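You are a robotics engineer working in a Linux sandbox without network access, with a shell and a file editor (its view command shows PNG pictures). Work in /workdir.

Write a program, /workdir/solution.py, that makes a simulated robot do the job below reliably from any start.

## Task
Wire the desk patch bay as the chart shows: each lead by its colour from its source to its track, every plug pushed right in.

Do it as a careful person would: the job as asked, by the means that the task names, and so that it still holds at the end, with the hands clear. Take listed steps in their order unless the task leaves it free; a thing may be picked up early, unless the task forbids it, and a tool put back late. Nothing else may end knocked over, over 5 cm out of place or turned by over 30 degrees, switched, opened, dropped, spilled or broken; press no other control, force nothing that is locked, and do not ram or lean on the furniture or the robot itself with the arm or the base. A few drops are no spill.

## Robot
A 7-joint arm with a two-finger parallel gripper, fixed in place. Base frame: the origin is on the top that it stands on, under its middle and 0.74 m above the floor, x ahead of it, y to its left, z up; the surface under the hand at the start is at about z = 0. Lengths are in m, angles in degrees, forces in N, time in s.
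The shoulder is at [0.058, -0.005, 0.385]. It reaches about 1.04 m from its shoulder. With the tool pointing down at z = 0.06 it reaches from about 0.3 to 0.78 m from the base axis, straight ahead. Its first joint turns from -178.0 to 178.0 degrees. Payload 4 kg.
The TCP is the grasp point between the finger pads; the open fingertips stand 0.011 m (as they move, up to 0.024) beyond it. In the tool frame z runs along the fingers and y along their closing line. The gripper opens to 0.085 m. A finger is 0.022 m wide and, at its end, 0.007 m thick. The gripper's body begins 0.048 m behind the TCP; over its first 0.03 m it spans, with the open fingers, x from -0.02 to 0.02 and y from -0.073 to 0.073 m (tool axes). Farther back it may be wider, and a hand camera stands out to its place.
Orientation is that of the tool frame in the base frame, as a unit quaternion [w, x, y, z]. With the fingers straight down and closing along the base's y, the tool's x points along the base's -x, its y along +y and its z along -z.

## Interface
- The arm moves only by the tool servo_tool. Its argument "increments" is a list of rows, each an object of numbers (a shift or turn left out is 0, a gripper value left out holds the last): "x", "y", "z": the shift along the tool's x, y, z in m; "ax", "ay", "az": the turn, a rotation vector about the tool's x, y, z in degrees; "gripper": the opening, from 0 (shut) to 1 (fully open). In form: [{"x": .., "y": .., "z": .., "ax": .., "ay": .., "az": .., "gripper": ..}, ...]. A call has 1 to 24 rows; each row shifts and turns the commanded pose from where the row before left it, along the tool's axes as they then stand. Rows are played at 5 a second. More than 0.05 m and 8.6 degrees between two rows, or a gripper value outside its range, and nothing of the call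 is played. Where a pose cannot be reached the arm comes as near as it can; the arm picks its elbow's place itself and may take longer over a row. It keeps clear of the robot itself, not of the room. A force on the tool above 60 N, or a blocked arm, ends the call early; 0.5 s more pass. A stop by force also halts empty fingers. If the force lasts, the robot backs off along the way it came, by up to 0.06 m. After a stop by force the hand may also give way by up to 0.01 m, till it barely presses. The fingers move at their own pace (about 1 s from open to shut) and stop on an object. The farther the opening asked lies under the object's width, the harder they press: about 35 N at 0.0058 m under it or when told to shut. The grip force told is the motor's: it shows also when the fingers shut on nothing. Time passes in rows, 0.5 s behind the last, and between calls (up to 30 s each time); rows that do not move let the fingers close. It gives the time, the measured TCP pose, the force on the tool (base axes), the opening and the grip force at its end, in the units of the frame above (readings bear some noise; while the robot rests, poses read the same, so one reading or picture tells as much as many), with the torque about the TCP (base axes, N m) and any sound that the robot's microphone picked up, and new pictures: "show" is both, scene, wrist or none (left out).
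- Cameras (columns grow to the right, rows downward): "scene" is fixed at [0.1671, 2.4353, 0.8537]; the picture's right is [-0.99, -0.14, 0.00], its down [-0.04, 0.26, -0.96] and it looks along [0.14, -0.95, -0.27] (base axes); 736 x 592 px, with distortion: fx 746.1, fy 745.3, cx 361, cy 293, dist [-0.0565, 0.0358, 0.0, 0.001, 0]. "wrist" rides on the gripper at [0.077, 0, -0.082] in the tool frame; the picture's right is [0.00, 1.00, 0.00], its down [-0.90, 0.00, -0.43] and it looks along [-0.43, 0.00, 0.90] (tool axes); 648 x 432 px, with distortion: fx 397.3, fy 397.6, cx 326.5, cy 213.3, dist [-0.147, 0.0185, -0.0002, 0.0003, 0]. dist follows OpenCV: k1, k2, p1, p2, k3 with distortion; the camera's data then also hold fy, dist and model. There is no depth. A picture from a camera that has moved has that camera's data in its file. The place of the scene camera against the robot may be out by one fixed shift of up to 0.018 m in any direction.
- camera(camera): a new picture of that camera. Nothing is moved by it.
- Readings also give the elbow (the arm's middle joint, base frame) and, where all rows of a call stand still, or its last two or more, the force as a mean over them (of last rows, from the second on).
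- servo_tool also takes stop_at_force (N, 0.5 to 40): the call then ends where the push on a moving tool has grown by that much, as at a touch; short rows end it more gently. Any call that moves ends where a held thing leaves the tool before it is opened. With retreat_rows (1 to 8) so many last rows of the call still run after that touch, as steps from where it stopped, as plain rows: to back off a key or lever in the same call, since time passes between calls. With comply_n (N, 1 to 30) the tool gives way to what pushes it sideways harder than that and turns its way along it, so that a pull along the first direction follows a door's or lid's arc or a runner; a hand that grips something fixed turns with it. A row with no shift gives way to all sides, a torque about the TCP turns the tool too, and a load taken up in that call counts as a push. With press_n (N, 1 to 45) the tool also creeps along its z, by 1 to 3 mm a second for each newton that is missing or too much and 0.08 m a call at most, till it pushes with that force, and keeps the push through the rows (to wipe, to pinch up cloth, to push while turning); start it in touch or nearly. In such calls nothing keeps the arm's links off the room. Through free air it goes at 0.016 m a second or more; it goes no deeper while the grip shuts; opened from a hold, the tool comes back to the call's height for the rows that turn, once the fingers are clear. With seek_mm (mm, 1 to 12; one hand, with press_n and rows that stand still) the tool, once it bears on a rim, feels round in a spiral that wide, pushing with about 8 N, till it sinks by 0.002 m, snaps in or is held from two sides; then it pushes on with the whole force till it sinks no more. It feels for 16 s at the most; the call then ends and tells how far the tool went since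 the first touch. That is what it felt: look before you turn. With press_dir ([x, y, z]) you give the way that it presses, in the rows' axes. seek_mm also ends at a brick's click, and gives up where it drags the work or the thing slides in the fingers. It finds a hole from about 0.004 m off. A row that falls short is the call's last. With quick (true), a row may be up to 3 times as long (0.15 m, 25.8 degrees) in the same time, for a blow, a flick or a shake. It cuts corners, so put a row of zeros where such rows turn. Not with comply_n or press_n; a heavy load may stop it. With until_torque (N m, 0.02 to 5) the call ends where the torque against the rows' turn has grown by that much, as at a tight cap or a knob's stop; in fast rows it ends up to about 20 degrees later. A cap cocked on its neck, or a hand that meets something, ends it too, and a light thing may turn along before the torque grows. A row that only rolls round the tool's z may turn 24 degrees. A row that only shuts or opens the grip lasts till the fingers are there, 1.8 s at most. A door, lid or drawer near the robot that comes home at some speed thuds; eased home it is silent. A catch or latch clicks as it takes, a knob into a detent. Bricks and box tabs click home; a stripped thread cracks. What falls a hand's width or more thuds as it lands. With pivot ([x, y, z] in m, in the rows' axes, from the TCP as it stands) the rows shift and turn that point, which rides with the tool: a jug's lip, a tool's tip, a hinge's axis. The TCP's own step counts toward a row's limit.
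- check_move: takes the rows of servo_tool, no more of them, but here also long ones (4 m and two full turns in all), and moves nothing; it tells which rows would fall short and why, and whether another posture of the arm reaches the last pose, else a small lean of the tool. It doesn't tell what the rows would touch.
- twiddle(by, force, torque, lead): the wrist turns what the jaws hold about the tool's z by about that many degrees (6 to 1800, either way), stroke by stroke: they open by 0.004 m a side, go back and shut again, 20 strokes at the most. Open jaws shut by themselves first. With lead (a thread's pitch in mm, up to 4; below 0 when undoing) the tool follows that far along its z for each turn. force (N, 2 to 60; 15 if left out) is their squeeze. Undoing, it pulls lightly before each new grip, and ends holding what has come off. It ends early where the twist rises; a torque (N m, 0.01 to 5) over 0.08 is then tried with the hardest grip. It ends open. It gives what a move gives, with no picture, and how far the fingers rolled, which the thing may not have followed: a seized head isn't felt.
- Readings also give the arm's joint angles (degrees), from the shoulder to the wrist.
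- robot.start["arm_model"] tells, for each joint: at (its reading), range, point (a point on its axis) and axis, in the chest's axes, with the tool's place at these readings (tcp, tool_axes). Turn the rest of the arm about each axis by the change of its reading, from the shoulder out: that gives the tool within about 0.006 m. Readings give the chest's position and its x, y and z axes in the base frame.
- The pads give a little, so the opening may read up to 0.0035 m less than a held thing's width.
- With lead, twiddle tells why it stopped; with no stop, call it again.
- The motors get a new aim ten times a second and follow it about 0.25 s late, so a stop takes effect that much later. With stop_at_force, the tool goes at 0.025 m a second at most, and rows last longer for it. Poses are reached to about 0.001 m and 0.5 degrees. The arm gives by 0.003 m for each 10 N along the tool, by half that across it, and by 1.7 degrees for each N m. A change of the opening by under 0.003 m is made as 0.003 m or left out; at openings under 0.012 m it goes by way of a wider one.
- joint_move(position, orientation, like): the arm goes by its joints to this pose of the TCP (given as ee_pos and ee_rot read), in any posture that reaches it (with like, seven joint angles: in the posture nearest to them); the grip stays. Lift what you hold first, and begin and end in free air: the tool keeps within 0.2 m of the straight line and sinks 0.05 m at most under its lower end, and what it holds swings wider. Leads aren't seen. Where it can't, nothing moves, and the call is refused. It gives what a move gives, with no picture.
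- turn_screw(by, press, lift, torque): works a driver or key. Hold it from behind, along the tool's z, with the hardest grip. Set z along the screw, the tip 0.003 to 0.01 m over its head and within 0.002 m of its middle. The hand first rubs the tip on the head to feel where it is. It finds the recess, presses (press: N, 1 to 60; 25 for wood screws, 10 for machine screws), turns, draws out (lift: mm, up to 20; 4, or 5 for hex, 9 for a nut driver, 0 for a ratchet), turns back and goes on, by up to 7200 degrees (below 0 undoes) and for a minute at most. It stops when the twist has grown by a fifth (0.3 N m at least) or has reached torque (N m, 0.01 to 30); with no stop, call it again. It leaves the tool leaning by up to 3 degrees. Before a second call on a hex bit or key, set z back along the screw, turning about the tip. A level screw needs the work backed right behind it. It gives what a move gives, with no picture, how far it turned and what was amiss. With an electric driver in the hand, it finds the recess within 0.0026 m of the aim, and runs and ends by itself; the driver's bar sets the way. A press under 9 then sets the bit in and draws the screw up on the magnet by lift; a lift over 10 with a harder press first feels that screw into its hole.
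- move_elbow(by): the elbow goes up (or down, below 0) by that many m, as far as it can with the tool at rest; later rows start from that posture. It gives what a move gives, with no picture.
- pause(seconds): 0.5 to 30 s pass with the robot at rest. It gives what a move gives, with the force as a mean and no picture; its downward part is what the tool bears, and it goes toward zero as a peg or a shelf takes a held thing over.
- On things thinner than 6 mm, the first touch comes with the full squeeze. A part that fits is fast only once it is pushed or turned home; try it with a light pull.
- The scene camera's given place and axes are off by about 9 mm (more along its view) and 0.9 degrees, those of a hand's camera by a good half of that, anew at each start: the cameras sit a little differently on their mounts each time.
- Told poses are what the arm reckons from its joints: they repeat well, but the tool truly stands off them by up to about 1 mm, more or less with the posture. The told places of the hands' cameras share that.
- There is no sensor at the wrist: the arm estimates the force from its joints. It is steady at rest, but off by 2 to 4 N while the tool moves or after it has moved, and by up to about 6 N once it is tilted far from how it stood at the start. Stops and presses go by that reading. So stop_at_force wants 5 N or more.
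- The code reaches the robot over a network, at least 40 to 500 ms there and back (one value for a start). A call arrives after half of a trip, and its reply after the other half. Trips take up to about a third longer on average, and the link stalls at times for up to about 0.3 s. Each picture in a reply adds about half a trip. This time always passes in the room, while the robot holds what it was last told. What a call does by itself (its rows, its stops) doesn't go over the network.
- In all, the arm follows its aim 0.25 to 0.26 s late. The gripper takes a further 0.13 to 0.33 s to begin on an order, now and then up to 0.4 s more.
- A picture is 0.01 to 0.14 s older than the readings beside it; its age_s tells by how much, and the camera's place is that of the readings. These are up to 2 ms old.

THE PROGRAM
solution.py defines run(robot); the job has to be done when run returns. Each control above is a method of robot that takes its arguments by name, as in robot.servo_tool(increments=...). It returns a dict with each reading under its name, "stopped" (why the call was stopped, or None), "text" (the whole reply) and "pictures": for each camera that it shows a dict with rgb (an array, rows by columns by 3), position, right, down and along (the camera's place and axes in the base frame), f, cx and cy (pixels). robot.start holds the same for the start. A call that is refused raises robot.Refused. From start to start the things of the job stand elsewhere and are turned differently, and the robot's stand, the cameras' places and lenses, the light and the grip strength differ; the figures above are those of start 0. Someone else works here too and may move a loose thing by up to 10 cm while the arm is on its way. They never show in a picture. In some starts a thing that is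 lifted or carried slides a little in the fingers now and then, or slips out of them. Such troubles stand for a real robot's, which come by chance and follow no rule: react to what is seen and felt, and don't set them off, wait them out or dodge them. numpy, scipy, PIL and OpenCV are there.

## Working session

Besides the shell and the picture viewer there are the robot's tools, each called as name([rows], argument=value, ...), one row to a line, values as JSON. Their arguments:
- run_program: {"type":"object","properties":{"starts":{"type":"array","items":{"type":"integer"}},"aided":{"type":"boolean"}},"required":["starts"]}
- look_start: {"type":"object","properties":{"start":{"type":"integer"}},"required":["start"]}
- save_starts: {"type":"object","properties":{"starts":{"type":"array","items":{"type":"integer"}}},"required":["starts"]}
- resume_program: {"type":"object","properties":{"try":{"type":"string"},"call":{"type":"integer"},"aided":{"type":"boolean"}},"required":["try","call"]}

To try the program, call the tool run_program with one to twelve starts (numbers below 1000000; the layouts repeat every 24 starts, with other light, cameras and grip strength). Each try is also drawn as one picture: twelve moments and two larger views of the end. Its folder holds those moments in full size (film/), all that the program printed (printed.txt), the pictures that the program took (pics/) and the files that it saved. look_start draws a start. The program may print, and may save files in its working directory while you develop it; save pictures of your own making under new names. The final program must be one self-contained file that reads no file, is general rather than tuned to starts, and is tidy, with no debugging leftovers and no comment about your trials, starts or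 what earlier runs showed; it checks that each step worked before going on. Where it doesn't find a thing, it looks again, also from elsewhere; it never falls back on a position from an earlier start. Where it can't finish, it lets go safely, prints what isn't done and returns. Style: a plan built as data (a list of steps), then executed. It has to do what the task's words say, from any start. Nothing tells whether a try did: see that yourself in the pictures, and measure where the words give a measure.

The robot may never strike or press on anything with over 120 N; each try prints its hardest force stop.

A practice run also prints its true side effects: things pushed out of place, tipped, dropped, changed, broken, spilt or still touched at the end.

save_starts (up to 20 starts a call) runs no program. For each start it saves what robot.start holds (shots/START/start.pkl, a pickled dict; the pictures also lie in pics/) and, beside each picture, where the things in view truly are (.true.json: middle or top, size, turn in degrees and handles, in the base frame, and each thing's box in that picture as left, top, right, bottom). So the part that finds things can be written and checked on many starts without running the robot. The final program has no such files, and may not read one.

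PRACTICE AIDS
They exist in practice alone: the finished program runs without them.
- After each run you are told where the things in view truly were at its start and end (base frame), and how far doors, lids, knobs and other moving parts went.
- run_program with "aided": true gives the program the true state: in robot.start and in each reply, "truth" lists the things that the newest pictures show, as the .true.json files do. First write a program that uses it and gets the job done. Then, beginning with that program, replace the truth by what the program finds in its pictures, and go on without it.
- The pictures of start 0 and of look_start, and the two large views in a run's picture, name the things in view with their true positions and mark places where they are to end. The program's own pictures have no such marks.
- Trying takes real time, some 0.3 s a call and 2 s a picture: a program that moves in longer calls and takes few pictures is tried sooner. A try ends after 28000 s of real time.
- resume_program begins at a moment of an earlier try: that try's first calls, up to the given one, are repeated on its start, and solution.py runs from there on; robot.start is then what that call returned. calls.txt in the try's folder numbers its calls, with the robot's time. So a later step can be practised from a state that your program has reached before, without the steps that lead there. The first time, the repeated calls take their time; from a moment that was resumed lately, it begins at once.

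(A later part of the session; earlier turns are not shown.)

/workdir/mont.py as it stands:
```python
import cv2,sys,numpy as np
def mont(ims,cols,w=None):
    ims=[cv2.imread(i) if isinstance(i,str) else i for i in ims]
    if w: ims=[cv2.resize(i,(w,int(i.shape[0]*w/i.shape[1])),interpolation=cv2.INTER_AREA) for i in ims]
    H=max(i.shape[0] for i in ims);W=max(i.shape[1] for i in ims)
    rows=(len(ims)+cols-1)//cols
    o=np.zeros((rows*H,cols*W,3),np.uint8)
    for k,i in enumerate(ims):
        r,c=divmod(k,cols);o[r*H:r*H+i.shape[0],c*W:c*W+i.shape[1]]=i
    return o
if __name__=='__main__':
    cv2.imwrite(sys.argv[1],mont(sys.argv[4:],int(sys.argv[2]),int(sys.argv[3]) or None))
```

```bash
cd /workdir; d=$(ls -d runs/*/ | tail -1); cat $d/log.txt; cd $d/pics &&  python3 ../../../mont.py ../../../v/b.png 3 500 $(ls *wrist.png | tail -6)
```

```text
True
0 [ 0.7648 -0.9333 -2.5269] [-1.23  2.09  0.73] 0.0077 []
1 [ 0.5648 -1.0333 -5.6269] [-0.62  1.94  0.59] 0.0079 []
2 [ 0.4648 -0.9333 -8.5269] [-0.14  1.09  1.85] 0.0079 []
3 [ 0.4648 -0.9333 -9.2269] [-0.64  1.13  5.27] 0.0084 []
4 [ 0.4648 -0.9333 -9.4269] [-1.8   1.86  9.78] 0.0084 []
5 [ 0.4648 -1.2333 -9.7269] [-2.79  2.12 15.08] 0.0084 []
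6 [  0.3648  -1.4333 -11.5269] [-3.51  2.04 18.01] 0.0084 []
7 [  0.3648  -1.1333 -14.3269] [-3.54  1.72 16.98] 0.0084 []
8 [  0.3648  -1.1333 -16.9269] [-4.    1.39 16.74] 0.0084 []
9 [  0.1648  -1.1333 -19.7269] [-4.84  1.62 17.79] 0.0084 []
10 [  0.0648  -1.1333 -19.8269] [-5.92  2.37 22.81] 0.0084 []
11 [ -0.0352  -1.0333 -19.9269] [-6.81  3.18 28.24] 0.0084 []
12 [ -0.1352  -1.0333 -20.0269] [-7.68  3.99 33.51] 0.0084 []
13 [ -0.1352  -1.0333 -20.1269] [-8.32  4.5  37.32] 0.0084 []
14 [ -0.3352  -1.0333 -20.2269] [-9.52  5.36 42.59] 0.0084 []
15 [ -0.4352  -0.9333 -20.2269] [-10.34   5.87  47.6 ] 0.0084 []
[{'name': 'red plug', 'centre': [0.695, -0.211, 0.063], 'size': [0.013, 0.013, 0.073], 'yaw': -135.0, 'tilt': 1, 'foot_top_z': [0.026, 0.1]}, {'name': 'green plug', 'centre': [0.662, -0.084, 0.034], 'size': [0.013, 0.013, 0.073], 'yaw': -142.0, 'tilt': 24, 'foot_top_z': [-0.003, 0.071]}, {'name': 'green plug', 'centre': [0.593, -0.109, 0.052], 'size': [0.013, 0.013, 0.073], 'yaw': -135.0, 'tilt': 0, 'foot_top_z': [0.015, 0.088]}]
True
0 [ 0.1911  0.0481 -2.9269] [-2.11  3.45  1.53] 0.0084 []
1 [-0.1089 -0.3519 -5.9269] [-1.66  2.46  2.62] 0.0088 []
2 [ 0.0911 -0.4519 -7.9269] [-1.25  2.78  4.8 ] 0.0088 []
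3 [ 0.3911 -0.7519 -8.1269] [-2.04  3.25  8.55] 0.0088 []
4 [ 1.0911 -0.1519 -9.5269] [-2.7   3.08 11.42] 0.0165 []
5 [ 0.7911 -1.1519 -9.4269] [-3.3   3.1  13.18] 0.0128 []
6 [ 0.8911 -1.2519 -9.5269] [-5.28  3.85 17.5 ] 0.0128 []
7 [ 0.9911 -1.3519 -9.6269] [-6.93  4.48 21.85] 0.0128 []
8 [ 1.0911 -1.5519 -9.7269] [-8.69  5.04 25.83] 0.0128 []
9 [  1.3911  -1.6519 -10.3269] [-10.71   5.81  29.74] 0.0132 []
10 [  1.2911  -1.7519 -10.5269] [-11.99   5.31  33.24] 0.0132 []
11 [  1.2911  -1.7519 -10.6269] [-13.87   5.91  37.74] 0.0132 []
12 [  1.1911  -1.7519 -10.7269] [-15.67   6.5   42.25] 0.0132 []
13 [  1.0911  -1.8519 -10.8269] [-17.55   7.18  46.76] 0.0132 []
14 [  0.7911  -1.9519 -10.7269] [-19.64   7.96  51.23] 0.0132 []
[{'name': 'red plug', 'centre': [0.694, -0.211, 0.052], 'size': [0.013, 0.013, 0.073], 'yaw': -133.0, 'tilt': 1, 'foot_top_z': [0.015, 0.088]}]
```

```bash
cd /workdir && ls && cat build.sh && cat src/a_geom.py src/b_arm.py
```

```text
__pycache__
build.sh
core.py
dev.py
exp0.py
exp1.py
exp2.py
exp3.py
exp4.py
exp5.py
exp_base.py
kin0.py
lib0.py
mont.py
pics
runs
shots
solution.py
src
start0
t1.py
t2.py
t3.py
v
#!/bin/bash
# usage: build.sh [extra files]  -> solution.py
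cat src/[a-y]_*.py > core.py
cat core.py "$@" > solution.py
python3 -m py_compile solution.py
"""Wires the desk patch bay as its chart shows, with the hand camera alone."""
import itertools

import cv2
import numpy as np
from scipy import ndimage
from scipy.optimize import least_squares, linear_sum_assignment
from scipy.spatial.transform import Rotation

UP = np.array([0.0, 0.0, 1.0])


# ---------------------------------------------------------------- geometry

def unit(v):
    v = np.asarray(v, float)
    return v / np.maximum(np.linalg.norm(v, axis=-1, keepdims=True), 1e-12)


def flat(v):
    return np.asarray(v, float) * [1.0, 1.0, 0.0]


def heading(degrees):
    a = np.radians(degrees)
    return np.stack([np.cos(a), np.sin(a), np.zeros_like(a)], -1)


def bearing(v):
    return np.degrees(np.arctan2(v[..., 1], v[..., 0]))


def wrap(degrees):
    return (degrees + 180.0) % 360.0 - 180.0


def between(a, b):
    return np.degrees(np.arccos(np.clip(np.sum(unit(a) * unit(b), -1), -1.0, 1.0)))


def turn(axis, degrees):
    return Rotation.from_rotvec(unit(axis) * np.radians(degrees)).as_matrix()


def axes(z, x_hint):
    """Rotation matrices with the given z and with x as near to x_hint as it can be."""
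    z = unit(z)
    x = unit(x_hint - z * np.sum(z * x_hint, -1, keepdims=True))
    z = np.broadcast_to(z, x.shape)
    return np.stack([x, np.cross(z, x), z], -1)


class Pose:
    """A place p and axes R (as columns) in the base frame."""

    def __init__(self, p, R):
        self.p, self.R = np.asarray(p, float), np.asarray(R, float)

    def __matmul__(self, other):
        return Pose(self.p + self.R @ other.p, self.R @ other.R)

    def __add__(self, shift):
        return Pose(self.p + shift, self.R)

    def inverse(self):
        return Pose(-self.R.T @ self.p, self.R.T)

    def out(self, points):
        return np.asarray(points, float) @ self.R.T + self.p

    def into(self, points):
        return (np.asarray(points, float) - self.p) @ self.R

    def angle_to(self, other):
        return np.degrees(np.arccos(np.clip((np.sum(self.R * other.R) - 1) / 2, -1.0, 1.0)))

    def toward(self, other, step, angle):
        """Evenly spaced poses from here (left out) to other, at most step and angle apart."""
        count = int(max(1, np.ceil(np.linalg.norm(other.p - self.p) / step),
                        np.ceil(self.angle_to(other) / angle)))
        parts = np.arange(1, count + 1)[:, None] / count
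        spins = Rotation.from_rotvec(parts * Rotation.from_matrix(self.R.T @ other.R).as_rotvec())
        return [Pose(self.p + t * (other.p - self.p), self.R @ r)
                for t, r in zip(parts, spins.as_matrix())]


def along_path(poses, step, angle):
    """The poses of a path, its first included, filled in to the given spacing."""
    return [poses[0]] + [p for a, b in zip(poses, poses[1:]) for p in a.toward(b, step, angle)]


def stacked(poses):
    return np.array([q.p for q in poses]), np.array([q.R for q in poses])


class Box:
    def __init__(self, low, high, pose=None):
        low, high = np.array(low, float), np.array(high, float)
        self.middle, self.half = (low + high) / 2, np.abs(high - low) / 2
        self.pose = pose or Pose(np.zeros(3), np.eye(3))

    def distance(self, points):
        over = np.abs(self.pose.into(points) - self.middle) - self.half
        return np.linalg.norm(np.maximum(over, 0), axis=-1) + np.minimum(over.max(-1), 0)

    def edges(self, spacing):
        """Points along the twelve edges."""
        ticks = [np.linspace(-1, 1, int(np.ceil(2 * h / spacing)) + 1) for h in self.half]
        grid = np.array(list(itertools.product(*ticks)))
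        grid = grid[(np.abs(grid) == 1).sum(1) >= 2]
        return self.pose.out(self.middle + grid * self.half)

    def hides(self, eye, points):
        """Whether the box lies on the way from eye to each of the points."""
        start = self.pose.into(eye) - self.middle
        way = self.pose.into(points) - self.middle - start
        way = np.where(np.abs(way) < 1e-9, 1e-9, way)
        a, b = (-self.half - start) / way, (self.half - start) / way
        near, far = np.minimum(a, b).max(-1), np.maximum(a, b).min(-1)
        return (near < far) & (far > 0) & (near < 1)


# ---------------------------------------------------------------- pictures

class Lens:
    """The hand camera: its optics, and how it truly sits against its told place."""

    def __init__(self, picture, tool):
        self.focal = np.array([picture["f"], picture.get("fy", picture["f"])], float)
        self.centre = np.array([picture["cx"], picture["cy"]], float)
        self.dist = np.array(picture.get("dist", np.zeros(5)), float)
        self.size = np.array(picture["rgb"].shape[1::-1])
        self.told_mount = tool.inverse() @ self.told(picture)
        self.error = Pose(np.zeros(3), np.eye(3))

    @staticmethod
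    def told(picture):
        R = np.column_stack([picture["right"], picture["down"], picture["along"]])
        return Pose(picture["position"], Rotation.from_matrix(R).as_matrix())

    @property
    def mount(self):
        return self.told_mount @ self.error

    def pixels(self, points):
        """Pixels of points in the camera's frame; those behind or far aside land off the picture."""
        depth = np.maximum(points[..., 2], 1e-4)
        x, y = points[..., 0] / depth, points[..., 1] / depth
        r2 = x * x + y * y
        k1, k2, p1, p2, k3 = self.dist
        gain = 1 + r2 * (k1 + r2 * (k2 + r2 * k3))
        bent = np.stack([x * gain + 2 * p1 * x * y + p2 * (r2 + 2 * x * x),
                         y * gain + p1 * (r2 + 2 * y * y) + 2 * p2 * x * y], -1)
        return np.where(r2[..., None] < 3.0, bent * self.focal + self.centre, -1e3)

    def rays(self, pixels):
        """Directions in the camera's frame, scaled to a depth of one."""
        pixels = np.asarray(pixels, float)
        matrix = np.diag([*self.focal, 1.0])
        matrix[:2, 2] = self.centre
        xy = cv2.undistortPointsIter(pixels.reshape(-1, 1, 2), matrix, self.dist, None, None,
                                     (cv2.TERM_CRITERIA_COUNT, 20, 0)).reshape(pixels.shape)
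        return np.concatenate([xy, np.ones_like(xy[..., :1])], -1)

    def holds(self, pixels, border=0):
        return np.all((pixels >= border) & (pixels <= self.size - 1 - border), -1)


def sample(image, pixels):
    """The image's values at any array of pixels, interpolated."""
    pixels = np.asarray(pixels, np.float32)
    rows = pixels.reshape(-1, pixels.shape[-2] if pixels.ndim > 2 else 1, 2)
    parts = [cv2.remap(image, rows[i:i + 30000], None, cv2.INTER_LINEAR)
             for i in range(0, len(rows), 30000)]
    return np.concatenate(parts).reshape(pixels.shape[:-1] + image.shape[2:])


class View:
    """One picture of the hand camera."""

    def __init__(self, lens, picture, tool, gap):
        self.lens, self.tool, self.gap = lens, tool, gap
        self.told = lens.told(picture)
        self.rgb = np.asarray(picture["rgb"], np.float32)
        self.grey = self.rgb.mean(2)

    @property
    def camera(self):
        return self.told @ self.lens.error

    def pixels(self, points):
        return self.lens.pixels(self.camera.into(points))

    def rays(self, pixels):
        return self.lens.rays(pixels) @ self.camera.R.T

    def on_level(self, pixels, z):
        eye, rays = self.camera.p, self.rays(pixels)
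        return eye + rays * (z - eye[2]) / np.minimum(rays[..., 2:], -1e-3)


def level_grid(frame, xs, ys, z=0.0):
    """A grid of points in a frame's x-y plane, with rows along y."""
    x, y = np.meshgrid(xs, ys)
    return frame.out(np.stack([x, y, np.full_like(x, z)], -1))


# ---------------------------------------------------------------- the robot

FULL_GAP = 0.085
PAD_HALF = 0.011
PAD_END = 0.025


class Halted(Exception):
    """A step did not work; it may be tried again."""


def hand_boxes(gap):
    """The hand's shape in the tool frame at an opening, the two pads first."""
    g = gap / 2
    end = PAD_END - 0.057 * (1 - np.sqrt(1 - ((g - 0.006) / 0.057) ** 2))
    back = end - PAD_END
    sides = [((-PAD_HALF, g, end - 0.037), (PAD_HALF, g + 0.007, end)),
             ((-0.009, g + 0.007, end - 0.04), (0.009, g + 0.013, end - 0.006)),
             ((-0.015, g, back - 0.036), (0.015, g + 0.031, back - 0.013)),
             ((-0.019, g, -0.078), (0.019, 0.062 + g / 4, back - 0.036))]
    boxes = [Box(np.multiply(low, (1, s, 1)), np.multiply(high, (1, s, 1)))
             for low, high in sides for s in (1, -1)]
    camera = Pose((0.082, 0, -0.099), turn((0, 1, 0), -25.5))
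    return boxes + [Box((-0.019, -0.043, -0.1), (0.019, 0.043, -0.048)),
                    Box((-0.056, -0.018, -0.121), (-0.03, 0.018, -0.082)),
                    Box((-0.014, -0.02, -0.014), (0.014, 0.02, 0.014), camera),
                    Box((-0.06, -0.008, -0.005), (0, 0.008, 0.005), camera),
                    Box((0.03, -0.05, -0.166), (0.079, 0.05, -0.141)),
                    Box((-0.038, -0.026, -0.26), (0.038, 0.026, -0.1)),
                    Box((-0.026, -0.038, -0.26), (0.026, 0.038, -0.1)),
                    Box((-0.046, -0.046, -0.355), (0.046, 0.046, -0.26))]


class Joints:
    """A close model of the arm: a ball joint, an elbow and another ball joint."""

    SWIVELS = np.arange(-60.0, 61.0, 10.0)

    def __init__(self, start):
        model = start["arm_model"]
        points = np.array(model["point"]) + start["chest position"]
        tcp = np.array(model["tcp"]) + start["chest position"]
        self.shoulder = np.append(points[0, :2], points[1, 2])
        self.upper, self.lower, self.hand = (
            np.linalg.norm(a - b) for a, b in
            ((points[3], points[1]), (points[5], points[3]), (tcp, points[5])))
        self.low, self.high = np.array(model["range"], float).T

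    def solve(self, p, R):
        """Joint angles by pose, elbow swivel and wrist flip, and the reach to spare by pose."""
        span = p - self.hand * R[:, :, 2] - self.shoulder
        length = np.linalg.norm(span, axis=1)
        spare = self.upper + self.lower - length
        line = unit(span)
        length = np.clip(length, self.upper - self.lower + 1e-3, self.upper + self.lower - 1e-4)
        ahead = (self.upper ** 2 - self.lower ** 2 + length ** 2) / (2 * length)
        above = unit(UP - line * line[:, 2:])
        swivel = np.radians(self.SWIVELS)[None, :, None]
        aside = above[:, None] * np.cos(swivel) + np.cross(line, above)[:, None] * np.sin(swivel)
        elbow = (line * ahead[:, None])[:, None] + aside * np.sqrt(
            self.upper ** 2 - ahead ** 2)[:, None, None]
        upper, lower = unit(elbow), unit((line * length[:, None])[:, None] - elbow)
        hinge = unit(np.cross(upper, lower))
        lean = np.where(np.sum(flat(upper) * np.cross(hinge, UP), -1) < 0, -1.0, 1.0)
        q1 = bearing(upper * lean[..., None])
        q2 = lean * between(upper, UP)
        pivot = heading(q1 + 90)
        q3 = np.degrees(np.arctan2(np.sum(np.cross(hinge, pivot) * upper, -1),
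                                   np.sum(hinge * pivot, -1)))
        forearm = np.stack([np.cross(hinge, lower), hinge, lower], -2)
        wrist = forearm @ (R * [-1.0, -1.0, 1.0])[:, None]
        q5 = -np.degrees(np.arctan2(wrist[..., 1, 2], wrist[..., 0, 2]))
        q6 = np.degrees(np.arccos(np.clip(wrist[..., 2, 2], -1, 1)))
        q7 = -np.degrees(np.arctan2(wrist[..., 2, 1], -wrist[..., 2, 0]))
        arm = [q1, q2, q3, between(upper, lower)]
        return np.stack([np.stack(arm + [q5, q6, q7], -1),
                         np.stack(arm + [wrap(q5 + 180), -q6, wrap(q7 + 180)], -1)], 2), spare

    def ease(self, p, R):
        """How comfortably each pose is reached, in degrees to spare; below zero it is not."""
        q, spare = self.solve(p, R)
        slack = np.minimum(q - self.low, self.high - q)[..., 0, [1, 3, 5]].min(-1)
        slack = (slack - np.maximum(np.abs(self.SWIVELS) - 30, 0) / 3).max(1)
        return np.minimum(slack - 3, (spare - 0.008) * 1000)

    def postures(self, path):
        """Postures at a path's first pose from which the joints can follow it, the best first."""
        q, _ = self.solve(*stacked(along_path(path, 0.03, 8)))
        q = q.reshape(len(q), -1, 7)
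        slack = np.minimum(q - self.low, self.high - q)
        swivel = np.repeat(np.abs(self.SWIVELS), 2)
        cost = (np.sum(np.maximum(1 - slack / [40, 20, 40, 15, 60, 20, 60], 0) ** 2, -1)
                + (swivel / 60) ** 2 / 2 + 100.0 * (slack.min(-1) < 0))
        total = cost[-1]
        for i in range(len(q) - 2, -1, -1):
            jump = np.abs(q[i][:, None] - q[i + 1][None])[..., 3:].max(-1)
            total = cost[i] + np.min(total + (jump / 45) ** 2 + 100.0 * (jump > 75), 1)
        order = [k for k in np.argsort(total + 3 * cost[0]) if total[k] < 100]
        firsts = {k % 2: k for k in reversed(order)}
        return [q[0, k] for k in sorted(firsts.values(), key=order.index)]


class Arm:
    """Moves the tool by poses in the base frame, and takes the hand camera's pictures."""

    def __init__(self, robot):
        self.robot = robot
        self.note(robot.start)
        self.joints = Joints(robot.start)
        self.lens = Lens(robot.start["pictures"]["wrist"], self.pose)

    def note(self, reply):
        w, x, y, z = reply["ee_rot"]
        self.pose = Pose(reply["ee_pos"], Rotation.from_quat([x, y, z, w]).as_matrix())
        self.gap = reply["finger_gap"]
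        self.force = np.array(reply.get("mean force", reply["wrist_force"]), float)
        self.angles = np.array(reply["joint angles"], float)
        return reply

    @staticmethod
    def rows(poses):
        rows = []
        for a, b in zip(poses, poses[1:]):
            step = a.inverse() @ b
            values = [*step.p, *Rotation.from_matrix(step.R).as_rotvec(degrees=True)]
            rows.append(dict(zip(("x", "y", "z", "ax", "ay", "az"), map(float, values))))
        return rows

    def servo(self, rows, **options):
        return self.note(self.robot.servo_tool(increments=rows, **options))

    def follow(self, path, step=0.04, angle=8.0, **options):
        """Goes through the poses; returns why it was stopped, or None."""
        rows = self.rows(along_path([self.pose, *path], step, angle))
        for i in range(0, len(rows), 24):
            stopped = self.servo(rows[i:i + 24], **options)["stopped"]
            if stopped:
                return stopped
        return None

    def can_follow(self, path):
        rows = self.rows(along_path([self.pose, *path], 0.5, 90))
        return "every row is in reach" in self.robot.check_move(increments=rows[:24])["text"]

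    def swing(self, pose, posture):
        """Goes by the joints to a pose in a posture."""
        x, y, z, w = Rotation.from_matrix(pose.R).as_quat().tolist()
        like = np.clip(posture, self.joints.low, self.joints.high).tolist()
        try:
            self.note(self.robot.joint_move(position=pose.p.tolist(), orientation=[w, x, y, z],
                                            like=like))
        except self.robot.Refused:
            return False
        return True

    def open_to(self, gap):
        return self.servo([{"gripper": float(np.clip(gap / FULL_GAP, 0, 1))}])

    def look(self, wait=1):
        reply = self.servo([{"x": 0.0}] * wait, show="wrist")
        return View(self.lens, reply["pictures"]["wrist"], self.pose, self.gap)

    def aimed(self, eye, target, up):
        """The tool's pose that puts the camera at eye, on target, with up at the picture's top."""
        down, left, along = axes(np.subtract(target, eye), -np.asarray(up, float)).T
        return Pose(eye, np.column_stack([-left, down, along])) @ self.lens.mount.inverse()
```

```bash
cd /workdir && cat src/c_bay.py src/g_room.py
```

```text
# ---------------------------------------------------------------- the patch bay

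BAY_HEIGHT = 0.045
PITCH = 0.048
ROW_GAP = 0.064
RING = 0.0097
TRACK, SOURCE = 0, 1
SOCKETS = np.array([[((column - 2.5) * PITCH, (row - 0.5) * ROW_GAP, 0.0) for column in range(6)]
                    for row in (TRACK, SOURCE)])


def level_frame(origin, degrees):
    return Pose(origin, axes(UP, heading(degrees)))


def find_rings(view):
    """Places where a bright ring on a dark ground lies at the bay's height."""
    below = view.on_level(view.lens.centre, BAY_HEIGHT)
    ticks = np.arange(-0.5, 0.5, 0.0015)
    grid = level_grid(level_frame(below, 0.0), ticks, ticks)
    shade = np.log(sample(view.grey, view.pixels(grid)) + 10)

    def around(radius):
        return np.array([ndimage.shift(shade, offset[:2] * radius / 0.0015, order=1, mode="nearest")
                         for offset in heading(np.arange(0.0, 360.0, 30.0))])

    score = np.sort(around(0.0065), 0)[1] - np.sort(around(0.0125), 0)[-4]
    score = cv2.GaussianBlur(score, (0, 0), 0.8)
    return grid[(score > 0.3) & (score == ndimage.maximum_filter(score, 11))]


def find_bay(view):
    """The bay's frame if the picture shows its sockets (it may be turned end for end), or None."""
    rings = find_rings(view)
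    model = SOCKETS.reshape(-1, 3)
    best, most = None, 7
    for a, b in itertools.combinations(rings, 2):
        columns = round(np.linalg.norm(b - a) / PITCH)
        if not 2 <= columns <= 5 or abs(np.linalg.norm(b - a) / columns / PITCH - 1) > 0.06:
            continue
        R = axes(UP, b - a)
        for first in SOCKETS[:, :6 - columns].reshape(-1, 3):
            frame = Pose((a + b) / 2 - R @ (first + [columns * PITCH / 2, 0, 0]), R)
            misses = np.linalg.norm(frame.out(model)[:, None] - rings, axis=2).min(1)
            hit = (misses < 0.009).reshape(2, 6)
            score = hit.sum() - misses[hit.ravel()].mean() * 50
            if hit[:, 0].any() and hit[:, 5].any() and score > most:
                best, most = frame, score
    return best


def ring_centre(view, frame, place, search):
    """The pixel of the middle of the ring near a place in the bay's frame, or None."""
    ticks = np.arange(-search - 0.013, search + 0.0131, 0.0005)
    spot = Pose(frame.out(place), frame.R)
    pixels = view.pixels(level_grid(spot, ticks, ticks))
    patch = np.log(sample(view.grey, pixels) + 10)
    radii = np.hypot(*np.mgrid[-24:25, -24:25]) * 0.0005
    template = ((radii < RING) & (radii > 0.002)).astype(np.float32)
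    match = cv2.matchTemplate(patch, template, cv2.TM_CCOEFF_NORMED)
    _, quality, _, (i, j) = cv2.minMaxLoc(match)
    if not quality > 0.55:
        return None
    centre = np.array([ticks[i + 24], ticks[j + 24], 0.0])
    spokes = heading(np.arange(0.0, 360.0, 10.0))
    reach = np.arange(0.0058, 0.0136, 0.0002)
    for _ in range(2):
        pixels = view.pixels(spot.out(centre + spokes[:, None] * reach[:, None]))
        profile = sample(view.grey, pixels)
        inner, outer = profile[:, :6].mean(1), profile[:, -6:].mean(1)
        share = (profile - outer[:, None]) / np.maximum(inner - outer, 1)[:, None]
        radius = reach[0] + 0.0002 * np.clip(share, 0, 1).sum(1)
        good = (inner > 1.4 * outer + 3) & view.lens.holds(pixels).all(1)
        terms = np.column_stack([spokes[:, :2], np.ones(len(spokes))])
        for limit in (0.001, 0.0005, 0.0004):
            if good.sum() < 24:
                return None
            fit = np.linalg.lstsq(terms[good], radius[good], rcond=None)[0]
            good &= np.abs(terms @ fit - radius) < limit
        centre[:2] += fit[:2]
    return view.pixels(spot.out(centre)) if abs(fit[2] - RING) < 0.001 else None


def calibrate(lens, views, frame):
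    """Fits the bay's frame and the camera's seat to the rings; returns the frame and the count."""
    count = 0
    for search in (0.016, 0.004):
        seen = [(view.told, place, ring_centre(view, frame, place, search))
                for view in views for place in SOCKETS.reshape(-1, 3)]
        seen = [s for s in seen if s[2] is not None]
        if len(seen) < 6:
            break
        (eyes, turns), places = stacked([s[0] for s in seen]), np.array([s[1] for s in seen])
        pixels = np.array([s[2] for s in seen])

        def parts(v):
            return level_frame(v[:3], v[3]), Pose(v[4:7], Rotation.from_rotvec(v[7:]).as_matrix())

        def misfit(v):
            bay, error = parts(v)
            told = np.einsum("ni,nij->nj", bay.out(places) - eyes, turns)
            return np.concatenate([(lens.pixels(error.into(told)) - pixels).ravel(), v[4:7] / 0.02,
                                   v[7:] / 0.03, [(v[2] - BAY_HEIGHT) / 0.002]])

        guess = np.concatenate([frame.p, [bearing(frame.R[:, 0])], np.zeros(6)])
        fit = least_squares(misfit, least_squares(misfit, guess, x_scale="jac").x, loss="soft_l1",
                            f_scale=0.7, x_scale="jac")
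        frame, lens.error = parts(fit.x)
        count = int(np.sum(np.linalg.norm(fit.fun[:-7].reshape(-1, 2), axis=1) < 2))
    return frame, count


def facing_front(frame, views):
    """The frame with the tracks in front. Their label repeats itself from socket to socket."""
    step, repeat = 0.0005, {}
    for side in (-1, 1):
        grid = level_grid(frame, np.arange(-0.14, 0.14, step), side * np.arange(0.047, 0.056, step))
        scores = []
        for view in views:
            pixels = view.pixels(grid)
            if view.lens.holds(pixels).all():
                strip = np.log(sample(view.grey, pixels) + 10)
                strip -= cv2.blur(strip, (31, 1))
                scores.append(max(np.corrcoef(strip[:, :-n].ravel(), strip[:, n:].ravel())[0, 1]
                                  for n in range(int(0.045 / step), int(0.051 / step))))
        repeat[side] = np.mean(scores) if scores else 0.0
    return frame if repeat[-1] >= repeat[1] else Pose(frame.p, turn(UP, 180) @ frame.R)


# ---------------------------------------------------------------- free room and routes

PLATE = Box((-0.15, -0.22, 0.065), (0.12, 0.22, 0.1))


class Room:
    """What the hand has to keep clear of."""

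    def __init__(self, arm):
        self.arm = arm
        shoulder = arm.joints.shoulder
        self.column = Box(shoulder * [1, 1, 0] - [0.05, 0.05, 0], shoulder + [0.05, 0.05, 0.06])
        self.solids = {}
        self.outlines = {}

    def outline(self, gap):
        key = round(gap, 3)
        if key not in self.outlines:
            boxes = hand_boxes(key)
            self.outlines[key] = [np.concatenate([box.edges(0.012) for box in part])
                                  for part in (boxes[:4], boxes[4:])]
        return self.outlines[key]

    def clearance(self, p, R, gap):
        """By pose: the room round the fingers (the table left out), and round the rest of the hand."""
        result = []
        for k, outline in enumerate(self.outline(gap)):
            points = outline @ R.transpose(0, 2, 1) + p[:, None]
            least = points[..., 2].min(1) if k else np.full(len(p), 1.0)
            for solid in (PLATE, self.column, *self.solids.values()):
                least = np.minimum(least, solid.distance(points).min(1))
            result.append(least)
        return result

    def passable(self, path, gap, margin):
        p, R = stacked(along_path(path, 0.025, 8))
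        if self.arm.joints.ease(p, R)[1:].min() < 0:
            return False
        room = np.minimum(np.minimum(*self.clearance(p, R, gap)), p[:, 2] - PAD_END)
        return bool(np.all(room >= min(margin, room[0] - 0.002, room[-1] - 0.002)))

    def raised(self, pose, height):
        """The pose lifted to a height, and drawn in or out to where the arm reaches it well."""
        joints = self.arm.joints
        pose = pose + UP * max(height - pose.p[2], 0.0)
        wrist = pose.p - joints.hand * pose.R[:, 2] - joints.shoulder
        near, far = (np.sqrt(max(r ** 2 - wrist[2] ** 2, 0.03)) for r in (0.36, 0.67))
        out = np.linalg.norm(wrist[:2])
        return pose + unit(flat(wrist)) * (np.clip(out, near, far) - out)

    def arc(self, start, goal, long_way):
        """Poses from start to goal that carry the wrist round the robot and turn the hand evenly."""
        joints = self.arm.joints

        def parts(pose):
            wrist = pose.p - joints.hand * pose.R[:, 2] - joints.shoulder
            R = turn(UP, -bearing(wrist)) @ pose.R
            tilt = unit(np.cross(-UP, R[:, 2])) * between(-UP, R[:, 2])
            yaw = bearing(Rotation.from_rotvec(-tilt, degrees=True).apply(R[:, 0]))
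            return np.array([bearing(wrist), yaw, *tilt, np.linalg.norm(wrist[:2]), wrist[2]])

        first = parts(start)
        change = parts(goal) - first
        change[:2] = wrap(change[:2])
        change[1] -= 360 * np.sign(change[1]) * long_way
        count = int(np.abs(change[:5]).max() // 25) + 1
        poses = []
        for v in first + np.arange(1, count + 1)[:, None] / count * change:
            R = (turn(UP, v[0]) @ Rotation.from_rotvec(v[2:5], degrees=True).as_matrix()
                 @ axes(-UP, heading(v[1])))
            wrist = joints.shoulder + heading(v[0]) * v[5] + UP * v[6]
            poses.append(Pose(wrist + joints.hand * R[:, 2], R))
        return poses

    def routes(self, start, goal, gap, heights=(0.0, 0.16, 0.27, 0.4)):
        for long_way in (False, True):
            for height in heights:
                a, b = (self.raised(q, height) if height else q for q in (start, goal))
                path = [start, a, *self.arc(a, b, long_way), goal]
                if self.passable(path, gap, 0.025):
                    yield path[1:]
                    break

    def travel(self, goal, then=(), **options):
        """Goes to goal in a posture from which the poses in then can be followed."""
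        arm = self.arm
        for posture in [None, *arm.joints.postures([self.raised(goal, 0.4), goal, *then])]:
            if posture is not None and not self.take_posture(goal, posture):
                continue
            for route in self.routes(arm.pose, goal, arm.gap, **options):
                if arm.can_follow([*route, *then]):
                    arm.follow(route)
                    if np.linalg.norm(arm.pose.p - goal.p) < 0.02 and arm.pose.angle_to(goal) < 4:
                        return True
        return False

    def take_posture(self, goal, posture):
        """Rises, and changes the posture high above the table."""
        arm = self.arm
        perch = self.raised(goal, 0.4)
        rise = self.raised(arm.pose, 0.4)
        for path in ([arm.pose, rise], [arm.pose, arm.pose + UP * 0.08, rise]):
            if self.passable(path, arm.gap, 0.02):
                arm.follow(path[1:])
                return arm.swing(perch, posture)
        return False

    def viewpoints(self, target, distances, elevations, rolls=(0.0,), gap=FULL_GAP):
        """Free and reachable tool poses that look at target, with their ease."""
        poses = []
        for distance, elevation, side, roll in itertools.product(
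                distances, np.radians(elevations), np.arange(0.0, 360.0, 30.0), rolls):
            way = heading(side) * np.cos(elevation) + UP * np.sin(elevation)
            poses.append(self.arm.aimed(target + way * distance, target,
                                        turn(way, roll) @ -heading(side)))
        p, R = stacked(poses)
        ease = self.arm.joints.ease(p, R)
        keep = np.flatnonzero((ease > 5) & (p[:, 2] > 0.07) & (R[:, 2, 2] < -0.3))
        room = np.minimum(*self.clearance(p[keep], R[keep], gap))
        return [(poses[k], ease[k]) for k in keep[room > 0.03]]
```

```bash
cd /workdir && cat exp3.py exp4.py exp5.py dev.py mont.py
```

```text
import pickle,time
LOG=open('log.txt','w')
def log(*a): print(*a,file=LOG,flush=True)
np.set_printoptions(precision=4,suppress=True,linewidth=150)
VIEWS=[]
_look=Arm.look
def look(self,*a,**k):
    v=_look(self,*a,**k);VIEWS.append(v);return v
Arm.look=look
_note=Arm.note
def note(self,r):
    self.reply=r
    if 'truth' in r and r['truth']: self.truth=r['truth']
    if r['stopped']: log('STOP',r['stopped'])
    return _note(self,r)
Arm.note=note
def dump():
    pickle.dump([dict(told=(v.told.p,v.told.R),tool=(v.tool.p,v.tool.R),gap=v.gap,rgb=v.rgb.astype(np.uint8)) for v in VIEWS],open('views.pkl','wb'))
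def survey(arm,room):
    sh=arm.joints.shoulder*[1,1,0]
    az0=bearing(arm.pose.p-sh)
    frame=None
    for d in (-25*np.sign(az0),25*np.sign(az0),0):
        e=heading(az0+d)
        ok=room.travel(arm.aimed(sh+e*.38+UP*.62,sh+e*.44,e))
        v=arm.look();frame=find_bay(v);log('survey',ok,arm.angles,frame and frame.p)
        if frame: break
    room.solids['bay']=Box((-.16,-.07,-.045),(.16,.07,.03),frame)
    e=unit(flat(frame.p-sh));views=[v]
    for el,side,roll,d in [(88,0,0,.3),(60,60,0,.25),(60,-60,0,.25),(80,0,90,.25),(65,0,0,.25),(80,0,-90,.25)]:
        s=turn(UP,side)@-e;way=s*np.cos(np.radians(el))+UP*np.sin(np.radians(el))
        g=arm.aimed(frame.p+way*d,frame.p,turn(way,roll)@(e))
        ok=room.travel(g);log(ok,arm.angles)
        if ok:views.append(arm.look())
    frame,n=calibrate(arm.lens,views,frame);frame=facing_front(frame,views)
    log('bay',frame.p,bearing(frame.R[:,0]),n,arm.lens.error.p,arm.lens.mount.p)
    return frame

_init=Arm.__init__
def init(self,robot):
    if 'wrist' not in robot.start.get('pictures',{}) or 'ee_pos' not in robot.start:
        m=robot.start.get('arm_model');r=robot.servo_tool(increments=[{}],show='wrist');robot.start=dict(r,arm_model=m or MODEL)
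    elif 'arm_model' not in robot.start: robot.start['arm_model']=MODEL
    _init(self,robot)
MODEL={'at': [3.46, 33.01, -35.34, 86.87, 20.06, 66.5, 137.43], 'range': [[-175.0, 175.0], [-126.0, 126.0], [-175.0, 175.0], [2.0, 145.0], [-175.0, 175.0], [-117.0, 117.0], [-175.0, 175.0]], 'point': [[0.06, 0.0, -0.1283], [0.0603, -0.0054, 0.0], [0.1751, -0.0048, 0.1764], [0.2861, 0.0071, 0.3549], [0.4238, 0.1413, 0.2739], [0.4953, 0.207, 0.2317], [0.4952, 0.2073, 0.0643]],'tcp': [0.4953, 0.2074, -0.0778]}
Arm.__init__=init
def scene(arm): return arm.robot.camera(camera='scene')
def pick(arm,room,c,deg,al):
    d=heading(deg);tip=np.array([*c,.0065])+d*.0365
    R=axes(d*np.cos(np.radians(al))-UP*np.sin(np.radians(al)),UP)
    C=flat(tip-d*.052)+UP*.0008
    g=Pose(C-R@[-.011,0,.025],R)
    arm.open_to(.03)
    log(room.travel(g+UP*.07,[g]));arm.follow([g+UP*.01]);arm.follow([g]);log('at',arm.pose.p-g.p,arm.force)
    arm.open_to(0);log(arm.gap,arm.reply['grip_force'],arm.force)
    tt=arm.pose.into(tip);arm.look()
    arm.follow([g+UP*.15]);arm.look()
    return tt
def insert(arm,room,S,e,al,tt,seek):
    R=axes(-UP*np.cos(np.radians(al))+e*np.sin(np.radians(al)),-e)
    g=Pose(S-R@tt,R)
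    log(room.travel(g+UP*.1,[g],heights=(.25,)),arm.angles)
    arm.follow([g+UP*.006]);arm.look();arm.follow([g+UP*.003]);f0=arm.force
    if not seek:
        for k in range(14):
            arm.servo([dict(zip('xyz',map(float,-R.T@UP*.003))),{},{}]);log(k,(arm.pose.p-g.p)*1000,arm.force,arm.gap,arm.reply.get('sound'),[l for l in arm.reply['text'].split('\n') if 'ound' in l or 'click' in l])
            if k==3:arm.look()
            if arm.force[2]>30:break
    else:
        arm.follow([g+UP*.002+e*seek]);arm.look()
        arm.servo([{},{}],press_n=18,press_dir=(-R.T@UP).tolist(),seek_mm=4);log((arm.pose.p-g.p)*1000,arm.reply['text'])
    arm.look();scene(arm)
    arm.open_to(.03);arm.follow([arm.pose+(-R[:,2]*.06)]);arm.look();arm.follow([arm.pose+(-R[:,2]*.06)]);arm.look()
    room.travel(arm.aimed(S+UP*.3-e*.2,S+UP*.05,e));arm.look();log([x for x in scene(arm)['truth'] if x['centre'][2]>.02])
def run(robot):
    arm=Arm(robot);room=Room(arm)
    bay=level_frame([0.5868,-0.1473,0.0453],-44.9)
    room.solids['bay']=Box((-.153,-.069,-.045),(.153,.069,.0),bay)
    room.solids['chart']=Box((-.25,.22,-.045),(.25,.5,.2),bay)
    tt=pick(arm,room,(.307,.046),-139,40)
    insert(arm,room,bay.out(SOCKETS[1,5]),bay.R[:,0],40,tt,0)
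    tt=pick(arm,room,(.269,.148),-158,40)
    insert(arm,room,bay.out(SOCKETS[1,2]),bay.R[:,0],40,tt,.003)
    dump()
def scene(arm): return arm.robot.camera(camera='scene')
def pick(arm,room,c,deg,al):
    d=heading(deg);tip=np.array([*c,.0065])+d*.0365
    R=axes(d*np.cos(np.radians(al))-UP*np.sin(np.radians(al)),UP)
    C=flat(tip-d*.052)+UP*.0008
    g=Pose(C-R@[-.011,0,.025],R)
    arm.open_to(.03)
    log(room.travel(g+UP*.07,[g]));arm.follow([g+UP*.01]);arm.follow([g]);log('at',arm.pose.p-g.p,arm.force)
    arm.open_to(0);log(arm.gap,arm.reply['grip_force'],arm.force)
    tt=arm.pose.into(tip);arm.look()
    arm.follow([g+UP*.15]);arm.look()
    return tt
def insert(arm,room,S,e,al,tt,seek):
    R=axes(-UP*np.cos(np.radians(al))+e*np.sin(np.radians(al)),-e)
    g=Pose(S-R@tt,R)
    log(room.travel(g+UP*.1,[g],heights=(.25,)),arm.angles)
    arm.follow([g+UP*.006]);arm.look();arm.follow([g+UP*.003]);f0=arm.force
    if not seek:
        for k in range(14):
            arm.servo([dict(zip('xyz',map(float,-R.T@UP*.003))),{},{}]);log(k,(arm.pose.p-g.p)*1000,arm.force,arm.gap,arm.reply.get('sound'),[l for l in arm.reply['text'].split('\n') if 'ound' in l or 'click' in l])
            if k==3:arm.look()
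            if arm.force[2]>30:break
    else:
        arm.follow([g+UP*.002+e*seek]);arm.look()
        arm.servo([{},{}],press_n=18,press_dir=(-R.T@UP).tolist(),seek_mm=4);log((arm.pose.p-g.p)*1000,arm.reply['text'])
    arm.look();scene(arm)
    arm.open_to(.03);arm.follow([arm.pose+(-R[:,2]*.06)]);arm.look();arm.follow([arm.pose+(-R[:,2]*.06)]);arm.look()
    room.travel(arm.aimed(S+UP*.3-e*.2,S+UP*.05,e));arm.look();log([x for x in scene(arm)['truth'] if x['centre'][2]>.02])
def run(robot):
    arm=Arm(robot);room=Room(arm)
    bay=level_frame([0.5868,-0.1473,0.0453],-44.9)
    room.solids['bay']=Box((-.153,-.069,-.045),(.153,.069,.0),bay)
    room.solids['chart']=Box((-.25,.22,-.045),(.25,.5,.2),bay)

    for col,name in ((2,'green'),(5,'red')):
        S=bay.out(SOCKETS[1,col]);e=bay.R[:,0] if col==2 else unit(bay.R[:,0]+bay.R[:,1]*.8);al=50
        R=axes(-UP*np.cos(np.radians(al))+e*np.sin(np.radians(al)),-e)
        g=Pose(S+UP*.056-R@[.008,0,.021],R)
        arm.open_to(.025)
        log(room.travel(g+(-R[:,2]*.06),[g]));arm.follow([g]);arm.open_to(.008);arm.look()
        for k in range(16):
            arm.servo([dict(zip('xyz',map(float,-R.T@UP*.003))),{},{}]);log(k,(arm.pose.p-g.p)*1000,arm.force,arm.gap,[l for l in arm.reply['text'].split('\n') if 'ound' in l or 'click' in l])
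            if arm.force[2]>48:break
        arm.look();arm.follow([g]);arm.open_to(.025);arm.follow([g+(-R[:,2]*.06)]);arm.look()
        log([x for x in scene(arm)['truth'] if x['centre'][2]>.02 and 'plug' in x['name']])
    dump()
from core import *
import pickle,glob,os,time
from mont import mont
np.set_printoptions(precision=4,suppress=True,linewidth=170)
def lastrun(k=-1): return sorted(glob.glob('/workdir/runs/*/'))[k]
def startof(d): return int(d.rstrip('/').split('start')[-1].split('_')[0])
def load(d,err=None):
    s=pickle.load(open(f'/workdir/shots/{startof(d)%24}/start.pkl','rb'))
    class R: start=s
    arm=Arm(R);V=[]
    for x in pickle.load(open(d+'views.pkl','rb')):
        v=View.__new__(View);v.lens=arm.lens;v.told=Pose(*x['told']);v.tool=Pose(*x['tool']);v.gap=x['gap'];v.rgb=x['rgb'].astype(np.float32);v.grey=v.rgb.mean(2);V.append(v)
    return arm,V
def tri(vs,px):
    A=np.zeros((3,3));b=np.zeros(3)
    for v,p in zip(vs,px):
        r=unit(v.rays(np.array(p,float)));M=np.eye(3)-np.outer(r,r);A+=M;b+=M@v.camera.p
    return np.linalg.solve(A,b)
def bgr(v): return v.rgb[...,::-1].astype(np.uint8).copy()
import cv2,sys,numpy as np
def mont(ims,cols,w=None):
    ims=[cv2.imread(i) if isinstance(i,str) else i for i in ims]
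    if w: ims=[cv2.resize(i,(w,int(i.shape[0]*w/i.shape[1])),interpolation=cv2.INTER_AREA) for i in ims]
    H=max(i.shape[0] for i in ims);W=max(i.shape[1] for i in ims)
    rows=(len(ims)+cols-1)//cols
    o=np.zeros((rows*H,cols*W,3),np.uint8)
    for k,i in enumerate(ims):
        r,c=divmod(k,cols);o[r*H:r*H+i.shape[0],c*W:c*W+i.shape[1]]=i
    return o
if __name__=='__main__':
    cv2.imwrite(sys.argv[1],mont(sys.argv[4:],int(sys.argv[2]),int(sys.argv[3]) or None))
```

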